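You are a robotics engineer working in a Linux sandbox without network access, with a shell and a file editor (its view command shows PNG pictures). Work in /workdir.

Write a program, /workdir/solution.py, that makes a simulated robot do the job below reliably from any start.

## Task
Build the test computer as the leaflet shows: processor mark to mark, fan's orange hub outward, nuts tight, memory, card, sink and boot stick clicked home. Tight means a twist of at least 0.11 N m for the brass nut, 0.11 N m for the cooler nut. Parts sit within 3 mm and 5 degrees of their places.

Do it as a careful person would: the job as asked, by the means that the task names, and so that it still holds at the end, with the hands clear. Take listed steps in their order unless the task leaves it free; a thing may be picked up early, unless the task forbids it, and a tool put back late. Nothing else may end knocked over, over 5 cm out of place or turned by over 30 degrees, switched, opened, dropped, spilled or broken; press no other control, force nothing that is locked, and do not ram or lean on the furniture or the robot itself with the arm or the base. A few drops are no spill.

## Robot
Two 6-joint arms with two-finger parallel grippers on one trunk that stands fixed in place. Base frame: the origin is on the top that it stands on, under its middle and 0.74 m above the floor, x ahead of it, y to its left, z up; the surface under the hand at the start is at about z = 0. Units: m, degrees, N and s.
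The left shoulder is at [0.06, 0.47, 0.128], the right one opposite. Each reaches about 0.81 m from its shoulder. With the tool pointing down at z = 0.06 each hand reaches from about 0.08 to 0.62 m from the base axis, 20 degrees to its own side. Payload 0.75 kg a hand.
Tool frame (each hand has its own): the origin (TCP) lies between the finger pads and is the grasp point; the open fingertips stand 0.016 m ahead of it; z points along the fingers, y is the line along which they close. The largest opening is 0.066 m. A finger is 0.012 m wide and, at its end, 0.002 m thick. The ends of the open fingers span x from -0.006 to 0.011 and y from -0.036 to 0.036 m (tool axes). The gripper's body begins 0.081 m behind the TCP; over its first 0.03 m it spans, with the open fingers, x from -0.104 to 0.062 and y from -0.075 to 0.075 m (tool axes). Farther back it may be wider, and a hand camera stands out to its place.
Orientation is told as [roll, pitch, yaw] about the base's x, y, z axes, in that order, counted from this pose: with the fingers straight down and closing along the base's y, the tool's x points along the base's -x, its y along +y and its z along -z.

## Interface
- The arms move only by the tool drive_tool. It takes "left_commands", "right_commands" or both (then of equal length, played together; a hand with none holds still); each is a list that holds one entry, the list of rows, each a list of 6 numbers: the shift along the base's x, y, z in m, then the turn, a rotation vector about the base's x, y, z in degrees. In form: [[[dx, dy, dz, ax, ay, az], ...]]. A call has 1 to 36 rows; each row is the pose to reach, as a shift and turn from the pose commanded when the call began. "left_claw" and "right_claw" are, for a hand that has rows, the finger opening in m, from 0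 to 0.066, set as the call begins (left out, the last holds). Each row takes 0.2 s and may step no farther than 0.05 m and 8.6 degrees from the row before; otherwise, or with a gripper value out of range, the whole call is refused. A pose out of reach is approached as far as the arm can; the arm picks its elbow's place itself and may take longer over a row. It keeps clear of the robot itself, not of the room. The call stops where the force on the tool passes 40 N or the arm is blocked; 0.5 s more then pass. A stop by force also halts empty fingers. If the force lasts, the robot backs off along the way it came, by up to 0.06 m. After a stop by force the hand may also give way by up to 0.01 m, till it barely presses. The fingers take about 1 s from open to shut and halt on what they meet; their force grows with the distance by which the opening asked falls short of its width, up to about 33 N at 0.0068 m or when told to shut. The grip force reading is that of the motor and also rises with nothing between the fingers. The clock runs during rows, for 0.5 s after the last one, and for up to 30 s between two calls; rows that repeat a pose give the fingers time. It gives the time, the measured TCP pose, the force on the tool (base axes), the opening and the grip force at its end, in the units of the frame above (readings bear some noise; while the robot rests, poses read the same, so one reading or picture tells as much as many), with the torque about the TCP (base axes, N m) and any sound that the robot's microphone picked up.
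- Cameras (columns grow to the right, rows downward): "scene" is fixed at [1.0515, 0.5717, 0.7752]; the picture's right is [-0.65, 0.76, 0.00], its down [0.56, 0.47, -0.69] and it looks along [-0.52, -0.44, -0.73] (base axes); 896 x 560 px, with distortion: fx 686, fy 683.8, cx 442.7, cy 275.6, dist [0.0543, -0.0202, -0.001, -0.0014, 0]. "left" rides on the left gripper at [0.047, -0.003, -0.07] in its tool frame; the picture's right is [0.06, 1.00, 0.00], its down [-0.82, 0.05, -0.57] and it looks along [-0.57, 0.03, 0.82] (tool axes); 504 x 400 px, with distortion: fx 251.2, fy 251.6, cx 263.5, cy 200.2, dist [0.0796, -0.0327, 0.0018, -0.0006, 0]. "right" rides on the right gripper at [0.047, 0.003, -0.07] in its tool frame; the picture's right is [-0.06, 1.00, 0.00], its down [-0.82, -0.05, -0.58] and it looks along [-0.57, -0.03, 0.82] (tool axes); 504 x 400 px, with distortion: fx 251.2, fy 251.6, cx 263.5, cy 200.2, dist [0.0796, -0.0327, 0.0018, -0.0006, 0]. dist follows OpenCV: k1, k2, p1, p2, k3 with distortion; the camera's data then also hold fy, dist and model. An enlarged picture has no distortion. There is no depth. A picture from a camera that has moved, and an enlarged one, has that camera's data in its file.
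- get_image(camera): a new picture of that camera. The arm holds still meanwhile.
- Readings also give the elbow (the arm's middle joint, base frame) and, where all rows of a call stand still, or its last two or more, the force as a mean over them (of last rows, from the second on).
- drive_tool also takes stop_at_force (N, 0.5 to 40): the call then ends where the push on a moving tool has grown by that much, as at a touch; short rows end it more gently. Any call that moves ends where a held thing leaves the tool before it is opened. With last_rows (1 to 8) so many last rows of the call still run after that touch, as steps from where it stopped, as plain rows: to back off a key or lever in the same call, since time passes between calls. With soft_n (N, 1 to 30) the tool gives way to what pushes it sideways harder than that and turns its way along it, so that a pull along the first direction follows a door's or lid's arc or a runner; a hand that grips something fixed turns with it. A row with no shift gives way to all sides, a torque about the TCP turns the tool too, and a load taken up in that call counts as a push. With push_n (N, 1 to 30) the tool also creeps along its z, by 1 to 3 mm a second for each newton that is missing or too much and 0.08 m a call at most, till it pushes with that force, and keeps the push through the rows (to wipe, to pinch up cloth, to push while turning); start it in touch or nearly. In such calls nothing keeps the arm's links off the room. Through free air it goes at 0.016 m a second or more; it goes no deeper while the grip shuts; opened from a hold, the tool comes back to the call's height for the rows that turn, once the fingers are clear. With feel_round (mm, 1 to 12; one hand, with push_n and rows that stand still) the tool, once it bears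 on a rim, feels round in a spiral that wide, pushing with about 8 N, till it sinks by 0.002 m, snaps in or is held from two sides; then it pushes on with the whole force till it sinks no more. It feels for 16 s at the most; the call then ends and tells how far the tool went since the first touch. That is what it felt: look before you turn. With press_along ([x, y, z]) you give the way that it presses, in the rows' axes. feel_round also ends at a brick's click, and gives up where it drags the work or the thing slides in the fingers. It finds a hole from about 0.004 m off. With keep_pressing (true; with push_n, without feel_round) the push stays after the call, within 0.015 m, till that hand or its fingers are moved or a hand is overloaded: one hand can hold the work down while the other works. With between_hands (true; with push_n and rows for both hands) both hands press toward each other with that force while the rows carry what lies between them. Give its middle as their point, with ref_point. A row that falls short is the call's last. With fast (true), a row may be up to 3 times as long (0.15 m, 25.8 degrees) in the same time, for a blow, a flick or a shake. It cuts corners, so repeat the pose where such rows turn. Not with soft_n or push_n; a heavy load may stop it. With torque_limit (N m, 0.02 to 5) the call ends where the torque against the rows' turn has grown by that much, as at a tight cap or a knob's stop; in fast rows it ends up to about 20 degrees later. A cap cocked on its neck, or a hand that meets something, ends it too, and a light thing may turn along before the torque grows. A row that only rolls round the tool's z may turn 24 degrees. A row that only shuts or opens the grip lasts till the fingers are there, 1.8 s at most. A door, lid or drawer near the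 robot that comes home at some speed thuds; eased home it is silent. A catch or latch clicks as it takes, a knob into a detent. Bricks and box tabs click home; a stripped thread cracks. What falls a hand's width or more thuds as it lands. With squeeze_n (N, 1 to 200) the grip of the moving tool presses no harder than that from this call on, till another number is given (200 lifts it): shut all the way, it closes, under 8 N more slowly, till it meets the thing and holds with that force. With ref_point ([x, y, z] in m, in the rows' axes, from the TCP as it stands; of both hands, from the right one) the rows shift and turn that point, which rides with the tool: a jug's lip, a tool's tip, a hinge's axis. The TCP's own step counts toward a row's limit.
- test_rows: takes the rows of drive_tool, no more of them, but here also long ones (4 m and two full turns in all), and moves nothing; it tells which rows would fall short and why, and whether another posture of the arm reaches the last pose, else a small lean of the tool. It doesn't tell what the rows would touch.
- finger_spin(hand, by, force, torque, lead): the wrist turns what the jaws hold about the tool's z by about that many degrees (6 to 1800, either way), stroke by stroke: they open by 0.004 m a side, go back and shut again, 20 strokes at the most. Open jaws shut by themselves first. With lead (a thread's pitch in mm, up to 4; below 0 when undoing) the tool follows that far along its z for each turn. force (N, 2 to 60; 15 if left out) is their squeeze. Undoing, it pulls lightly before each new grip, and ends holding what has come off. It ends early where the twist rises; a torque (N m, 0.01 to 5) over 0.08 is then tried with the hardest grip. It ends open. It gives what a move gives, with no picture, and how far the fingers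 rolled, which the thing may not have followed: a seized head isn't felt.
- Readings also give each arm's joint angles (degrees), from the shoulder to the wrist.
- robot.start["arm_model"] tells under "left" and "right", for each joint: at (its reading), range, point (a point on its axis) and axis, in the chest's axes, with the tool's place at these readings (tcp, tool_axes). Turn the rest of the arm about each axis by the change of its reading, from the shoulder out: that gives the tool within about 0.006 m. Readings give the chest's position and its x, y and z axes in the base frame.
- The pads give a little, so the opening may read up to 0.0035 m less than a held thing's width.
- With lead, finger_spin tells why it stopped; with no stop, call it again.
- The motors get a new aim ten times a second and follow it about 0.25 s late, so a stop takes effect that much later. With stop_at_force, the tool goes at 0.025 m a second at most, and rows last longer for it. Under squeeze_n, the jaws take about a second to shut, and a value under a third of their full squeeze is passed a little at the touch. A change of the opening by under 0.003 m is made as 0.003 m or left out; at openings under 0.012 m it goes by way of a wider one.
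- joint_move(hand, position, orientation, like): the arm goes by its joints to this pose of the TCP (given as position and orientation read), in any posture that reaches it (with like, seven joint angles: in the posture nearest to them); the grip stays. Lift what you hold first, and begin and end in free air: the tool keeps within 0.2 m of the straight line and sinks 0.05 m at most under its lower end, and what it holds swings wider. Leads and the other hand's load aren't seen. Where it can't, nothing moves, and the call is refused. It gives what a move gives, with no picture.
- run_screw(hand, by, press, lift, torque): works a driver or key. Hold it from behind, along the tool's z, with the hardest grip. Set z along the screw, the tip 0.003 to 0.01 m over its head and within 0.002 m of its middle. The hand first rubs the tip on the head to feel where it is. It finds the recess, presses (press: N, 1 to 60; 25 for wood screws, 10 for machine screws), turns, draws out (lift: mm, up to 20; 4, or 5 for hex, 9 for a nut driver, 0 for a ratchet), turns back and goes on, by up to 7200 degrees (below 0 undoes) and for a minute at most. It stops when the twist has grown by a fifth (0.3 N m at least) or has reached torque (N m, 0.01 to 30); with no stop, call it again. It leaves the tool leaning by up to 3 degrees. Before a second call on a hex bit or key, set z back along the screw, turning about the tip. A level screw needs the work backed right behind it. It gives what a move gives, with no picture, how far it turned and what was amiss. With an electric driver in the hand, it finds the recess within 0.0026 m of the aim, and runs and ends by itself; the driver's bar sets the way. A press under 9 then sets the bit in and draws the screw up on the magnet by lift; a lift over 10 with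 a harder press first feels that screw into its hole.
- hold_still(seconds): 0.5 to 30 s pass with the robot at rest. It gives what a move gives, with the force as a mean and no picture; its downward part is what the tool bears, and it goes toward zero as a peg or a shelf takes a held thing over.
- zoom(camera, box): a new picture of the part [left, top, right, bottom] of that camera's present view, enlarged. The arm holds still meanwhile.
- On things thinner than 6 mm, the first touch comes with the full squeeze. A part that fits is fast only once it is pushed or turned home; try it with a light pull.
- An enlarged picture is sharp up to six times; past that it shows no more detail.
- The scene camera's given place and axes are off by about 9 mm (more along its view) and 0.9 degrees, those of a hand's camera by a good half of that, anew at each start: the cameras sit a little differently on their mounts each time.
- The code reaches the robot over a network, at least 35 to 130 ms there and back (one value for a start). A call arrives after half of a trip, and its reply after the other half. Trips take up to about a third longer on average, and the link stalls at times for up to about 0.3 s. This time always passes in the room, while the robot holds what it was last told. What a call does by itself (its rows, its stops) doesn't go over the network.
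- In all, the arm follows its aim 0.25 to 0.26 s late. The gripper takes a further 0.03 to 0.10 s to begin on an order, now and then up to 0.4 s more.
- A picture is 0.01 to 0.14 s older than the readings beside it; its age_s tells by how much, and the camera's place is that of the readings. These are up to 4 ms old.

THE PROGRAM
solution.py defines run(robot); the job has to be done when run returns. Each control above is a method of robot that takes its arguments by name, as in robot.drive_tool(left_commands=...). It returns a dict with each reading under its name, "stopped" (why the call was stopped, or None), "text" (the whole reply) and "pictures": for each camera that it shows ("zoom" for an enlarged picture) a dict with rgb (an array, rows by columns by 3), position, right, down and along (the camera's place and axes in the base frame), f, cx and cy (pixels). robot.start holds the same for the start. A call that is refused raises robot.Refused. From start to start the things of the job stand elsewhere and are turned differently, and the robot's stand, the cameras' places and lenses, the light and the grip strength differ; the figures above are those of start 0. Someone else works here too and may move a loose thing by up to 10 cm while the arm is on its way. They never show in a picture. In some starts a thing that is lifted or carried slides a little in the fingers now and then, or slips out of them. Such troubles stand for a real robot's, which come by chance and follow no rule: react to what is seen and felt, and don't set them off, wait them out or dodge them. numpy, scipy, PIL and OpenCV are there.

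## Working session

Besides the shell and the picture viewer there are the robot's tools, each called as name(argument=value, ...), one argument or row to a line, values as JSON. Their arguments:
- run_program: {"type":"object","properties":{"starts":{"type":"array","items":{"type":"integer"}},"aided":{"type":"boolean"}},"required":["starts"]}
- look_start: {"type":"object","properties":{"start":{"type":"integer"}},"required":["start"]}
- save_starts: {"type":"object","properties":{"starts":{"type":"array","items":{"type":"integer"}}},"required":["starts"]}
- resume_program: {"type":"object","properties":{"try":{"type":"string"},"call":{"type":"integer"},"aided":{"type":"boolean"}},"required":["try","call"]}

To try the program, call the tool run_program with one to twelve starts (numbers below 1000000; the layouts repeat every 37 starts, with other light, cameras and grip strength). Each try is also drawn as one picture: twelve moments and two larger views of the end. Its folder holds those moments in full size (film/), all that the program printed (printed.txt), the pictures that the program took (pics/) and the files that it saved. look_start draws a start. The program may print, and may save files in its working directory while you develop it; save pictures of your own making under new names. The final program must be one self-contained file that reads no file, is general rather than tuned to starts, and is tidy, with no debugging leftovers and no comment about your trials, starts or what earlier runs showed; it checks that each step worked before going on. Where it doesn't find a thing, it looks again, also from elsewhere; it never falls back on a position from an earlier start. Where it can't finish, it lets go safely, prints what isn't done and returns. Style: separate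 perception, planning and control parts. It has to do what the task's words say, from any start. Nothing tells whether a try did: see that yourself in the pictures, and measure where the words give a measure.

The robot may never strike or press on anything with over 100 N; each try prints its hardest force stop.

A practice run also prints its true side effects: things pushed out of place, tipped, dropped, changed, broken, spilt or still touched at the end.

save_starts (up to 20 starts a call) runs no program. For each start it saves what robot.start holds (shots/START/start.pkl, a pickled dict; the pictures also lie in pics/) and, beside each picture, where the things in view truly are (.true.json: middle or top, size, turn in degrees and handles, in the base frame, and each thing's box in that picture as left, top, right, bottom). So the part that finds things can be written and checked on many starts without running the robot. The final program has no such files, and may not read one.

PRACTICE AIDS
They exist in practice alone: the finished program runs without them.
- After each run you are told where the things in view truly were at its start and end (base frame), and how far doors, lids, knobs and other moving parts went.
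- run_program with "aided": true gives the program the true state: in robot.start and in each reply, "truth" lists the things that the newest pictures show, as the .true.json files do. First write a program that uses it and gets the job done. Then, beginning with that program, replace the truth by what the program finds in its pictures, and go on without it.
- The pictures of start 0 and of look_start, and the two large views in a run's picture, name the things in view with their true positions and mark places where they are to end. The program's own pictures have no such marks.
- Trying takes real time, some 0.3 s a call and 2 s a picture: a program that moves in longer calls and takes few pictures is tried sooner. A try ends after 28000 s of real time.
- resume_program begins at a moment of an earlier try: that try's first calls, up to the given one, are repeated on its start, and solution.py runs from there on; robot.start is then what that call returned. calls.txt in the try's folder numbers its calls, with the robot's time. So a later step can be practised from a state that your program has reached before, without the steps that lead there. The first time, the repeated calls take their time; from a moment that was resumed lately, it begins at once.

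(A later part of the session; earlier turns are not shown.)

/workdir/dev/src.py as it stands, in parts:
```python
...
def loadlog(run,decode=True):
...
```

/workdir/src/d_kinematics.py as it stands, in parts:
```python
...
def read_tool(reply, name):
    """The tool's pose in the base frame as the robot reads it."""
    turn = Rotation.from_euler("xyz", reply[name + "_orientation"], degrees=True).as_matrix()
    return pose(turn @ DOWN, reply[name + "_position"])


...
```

```bash
cd /workdir && ls runs/012_start39; tail -n 8 runs/012_start2/log.txt | cut -c1-200; grep -E 'turn .* 120|NUT|STOP|TEXT' runs/012_start39/log.txt | cut -c1-150 | tail -32; tail -n 12 runs/012_start39/printed.txt | cut -c1-400; cat runs/012_start39/*.json 2>/dev/null | head -c 1500
```

```text
calls.txt
film
film.png
log.pkl
log.txt
ov
pics
printed.txt
solution.py
[15 25]    #12 right trays: ok s=0.64 n=353 z=0.6 [ 0.1  0.2 -0.4] [ 0.1 -0.1 -0. ]
[17 32] stretch 0.49
[35 48] jm [ -3.61   1.27 -10.06   0.65   1.31   0.31] [0.35 0.3  0.28 0.11 0.13 0.12]
[53 66] d1 [ -3.32   1.96 -10.73   0.61   1.3    0.18] [1.23 0.96 0.73 0.09 0.08 0.13]
[71 91] d3 [ -3.48   0.87 -10.11   0.72   1.17   0.1 ] [0.84 1.45 1.15 0.15 0.1  0.15]
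[89 122] stop [-4.08  0.91 -9.31  0.76  1.25 -0.07] [1.24 1.06 0.85 0.12 0.1  0.15]
[107 139] fast [ -3.66   1.21 -10.6    0.6    1.33   0.31] [1.32 1.82 0.74 0.09 0.09 0.07]
[125 157] claw [-4.58  1.19 -9.64  0.63  1.27  0.26] [0.69 1.53 1.03 0.12 0.1  0.12]
[44 60] turn 0 120 [  -0.    -0.4    0.3    0.1   -0.5 -119.7] [ 0.03 -0.2   0.04]
[48 69] turn 1 120 [   1.2    0.5   -0.2   -0.1   -0.3 -119.5] [ 0.06 -0.19  0.09]
[52 79] turn 2 120 [   1.4    0.6   -0.    -0.1   -0.3 -119.5] [-0.11 -0.18  0.07]
[56 84] NUT 2 [0.1 0.  6.3 0.  0.9 0. ]
[58 90] turn 3 120 [   1.1    0.5   -0.1    0.1   -0.4 -119.5] [0.08 0.11 0.05]
[62 99] turn 4 120 [   1.1    0.4   -0.     0.1   -0.5 -119.3] [-0.1  -0.15  0.04]
[66 110] turn 5 120 [   0.9    0.5   -0.2   -0.2   -0.5 -119.8] [-0.01 -0.2   0.12]
[70 114] NUT 5 [0.  0.  5.4 0.  0.7 0. ]
[72 120] turn 6 120 [   0.9    0.5   -0.2    0.1   -0.1 -119.6] [-0.11 -0.18  0.09]
[76 130] turn 7 120 [   1.     0.8   -0.3    0.    -0.4 -119.7] [ 0.02 -0.17  0.1 ]
[80 140] turn 8 120 [   0.9    0.2   -0.1    0.1   -0.2 -119.8] [-0.11 -0.16  0.05]
[84 144] NUT 8 [-0.1 -0.   3.7  0.2  0.2  0. ]
[86 150] turn 9 120 [   0.6    0.     0.4    0.2    0.1 -119.8] [-0.02 -0.05  0.05]
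[90 160] turn 10 120 [   0.9    0.4    0.     0.2   -0.1 -119.5] [-0.15 -0.18  0.08]
[105 179] turn 11 120 [   0.7    0.4   -0.3    0.1    0.1 -119.8] [ 0.02 -0.18  0.05]
[109 183] NUT 11 [ 0.1 -0.   3.8 -0.   0.6  0. ]
[122 197] turn 12 120 [   0.7    0.3   -0.2    0.1    0.1 -119.4] [ 0.03 -0.19  0.06]
[137 216] turn 13 120 [   0.5    0.4   -0.4   -0.    -0.3 -119.5] [0.15 0.05 0.08]
[152 235] turn 14 120 [   0.7    0.4   -0.5   -0.2   -0.1 -119.9] [-0.11 -0.13  0.09]
[156 240] NUT 14 [-0.  -0.   2.2  0.2  0.1  0. ]
[169 254] turn 15 120 [   0.4   -0.     0.2   -0.1   -0.1 -119.9] [-0.01 -0.1   0.06]
[184 272] turn 16 120 [   0.4    0.    -0.5   -0.    -0.6 -119.8] [0.11 0.03 0.07]
[199 290] turn 17 120 [   0.5    0.2   -0.3    0.2   -0.2 -119.3] [ 0.03 -0.    0.23]
[203 295] NUT 17 [ 0.  -0.   1.3  0.1  0.3  0. ]
[216 310] turn 18 120 [   0.6    0.6   -0.1   -0.    -0.3 -119.3] [ 0.06 -0.01  0.19]
[220 314] NUT 18 [ 0.  -0.   1.3  0.1  0.3  0. ]
[233 328] turn 19 120 [   0.9    0.6   -0.2   -0.3   -0.2 -119.4] [-0.   -0.04  0.24]
[237 333] NUT 19 [ 0.  -0.1  1.5  0.2  0.1  0. ]
```

```bash
cd /workdir && cat > /tmp/t.py <<'EOF'
from src import *
L=loadlog('012_start2',False)
for n,k,r in L:
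    if n=='joint_move': print(k); print(r['text']); break
L=loadlog('012_start39',False)
t0=0
for n,k,r in L[-16:]:
    if 't' in r: print(n,{a:(len(b[0]) if 'comm' in a else b) for a,b in k.items()},round(r['t']-t0,2),r['left_opening'],r['left_grip_force'],np.round(read_tool(r,'left')[:3,2]@r['left_torque'],2)); t0=r['t']
T=json.load(open('/workdir/shots/2/pics/000_scene.true.json'))['things']
for t in T: print(t['name'],t.get('size'),{k:v for k,v in t.items() if k not in('name','size','centre','box','yaw','foot_top_z')})
EOF
./py /tmp/t.py | cut -c1-260
```

```text
{'hand': 'left', 'position': [0.28184847749188624, 0.4999330234423107, 0.27377362981197084], 'orientation': [0.12799261795903294, -12.889423384187923, -0.003910606825364233]}
t: 5.0
left_position: [0.2807, 0.4993, 0.2686]
left_orientation: [0.0, -11.9, -0.1]
left_force: [-1.1, -0.9, -1.1]
left_torque: [0.05, -0.01, 0.0]
left_opening: 0.0659
left_grip_force: 0.2
left_joint angles: [-9.3, -33.0, 0.0, 113.0, 1.9, 88.3, -9.3]
left_elbow: [-0.0518, 0.452, 0.4119]
right_position: [0.3464, -0.0594, 0.2106]
right_orientation: [-1.1, 0.8, 0.4]
right_force: [0.0, 1.0, 1.0]
right_torque: [-0.03, 0.04, -0.02]
right_opening: 0.0659
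right_grip_force: 0.1
right_joint angles: [55.1, 32.7, 0.0, 45.3, 0.1, 103.3, 54.6]
right_elbow: [0.182, -0.2957, 0.348]
chest position: [0.0001, 0.0001, 0.128]
chest axes: [[1.0, 0.0, 0.0], [0.0, 1.0, 0.0], [0.0, 0.0, 1.0]]
drive_tool {'left_commands': 2} 318.2 0.0148 33.2 -0.21
drive_tool {'left_commands': 2} 1.0 0.0146 32.7 -0.18
drive_tool {'left_commands': 2} 1.0 0.0148 33.4 -0.26
drive_tool {'left_commands': 2} 1.0 0.0148 33.1 -0.18
drive_tool {'left_commands': 2} 1.1 0.0146 33.1 -0.25
drive_tool {'left_commands': 2} 1.0 0.0147 33.1 -0.31
drive_tool {'left_commands': 2} 1.0 0.0148 32.8 -0.2
drive_tool {'left_commands': 2} 1.0 0.0146 32.9 -0.19
drive_tool {'left_commands': 2} 1.1 0.0148 33.3 -0.26
drive_tool {'left_commands': 2} 1.0 0.0148 32.8 -0.21
drive_tool {'left_commands': 2} 1.0 0.0146 33.2 -0.23
drive_tool {'left_commands': 1, 'left_claw': 0.021} 1.0 0.0206 0.0 -0.09
drive_tool {'left_commands': 16} 3.9 0.0206 0.0 0.04
drive_tool {'left_commands': 4} 2.1 0.0206 0.0 -0.08
test frame [0.33, 0.21, 0.147] {'tilt': 0}
main board [0.229, 0.191, 0.033] {'tilt': 0}
coin cell [0.02, 0.003, 0.02] {'tilt': 0}
test processor [0.038, 0.038, 0.005] {'tilt': 0}
contact frame [0.056, 0.056, 0.007] {'tilt': 0}
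tower cooler [0.122, 0.087, 0.107] {'tilt': 0}
cooler fan [0.025, 0.08, 0.08] {'tilt': 0}
slim drive [0.01, 0.07, 0.1] {'tilt': 0}
slim drive [0.01, 0.07, 0.1] {'tilt': 0}
brass nut [0.016, 0.016, 0.013] {'tilt': 0}
brass nut [0.016, 0.016, 0.013] {'tilt': 0}
chipset sink [0.036, 0.024, 0.017] {'tilt': 0}
cooler nut [0.016, 0.016, 0.013] {'tilt': 0}
cooler nut [0.016, 0.016, 0.013] {'tilt': 0}
memory stick [0.007, 0.133, 0.04] {'tilt': 2}
memory stick [0.007, 0.133, 0.04] {'tilt': 2}
```

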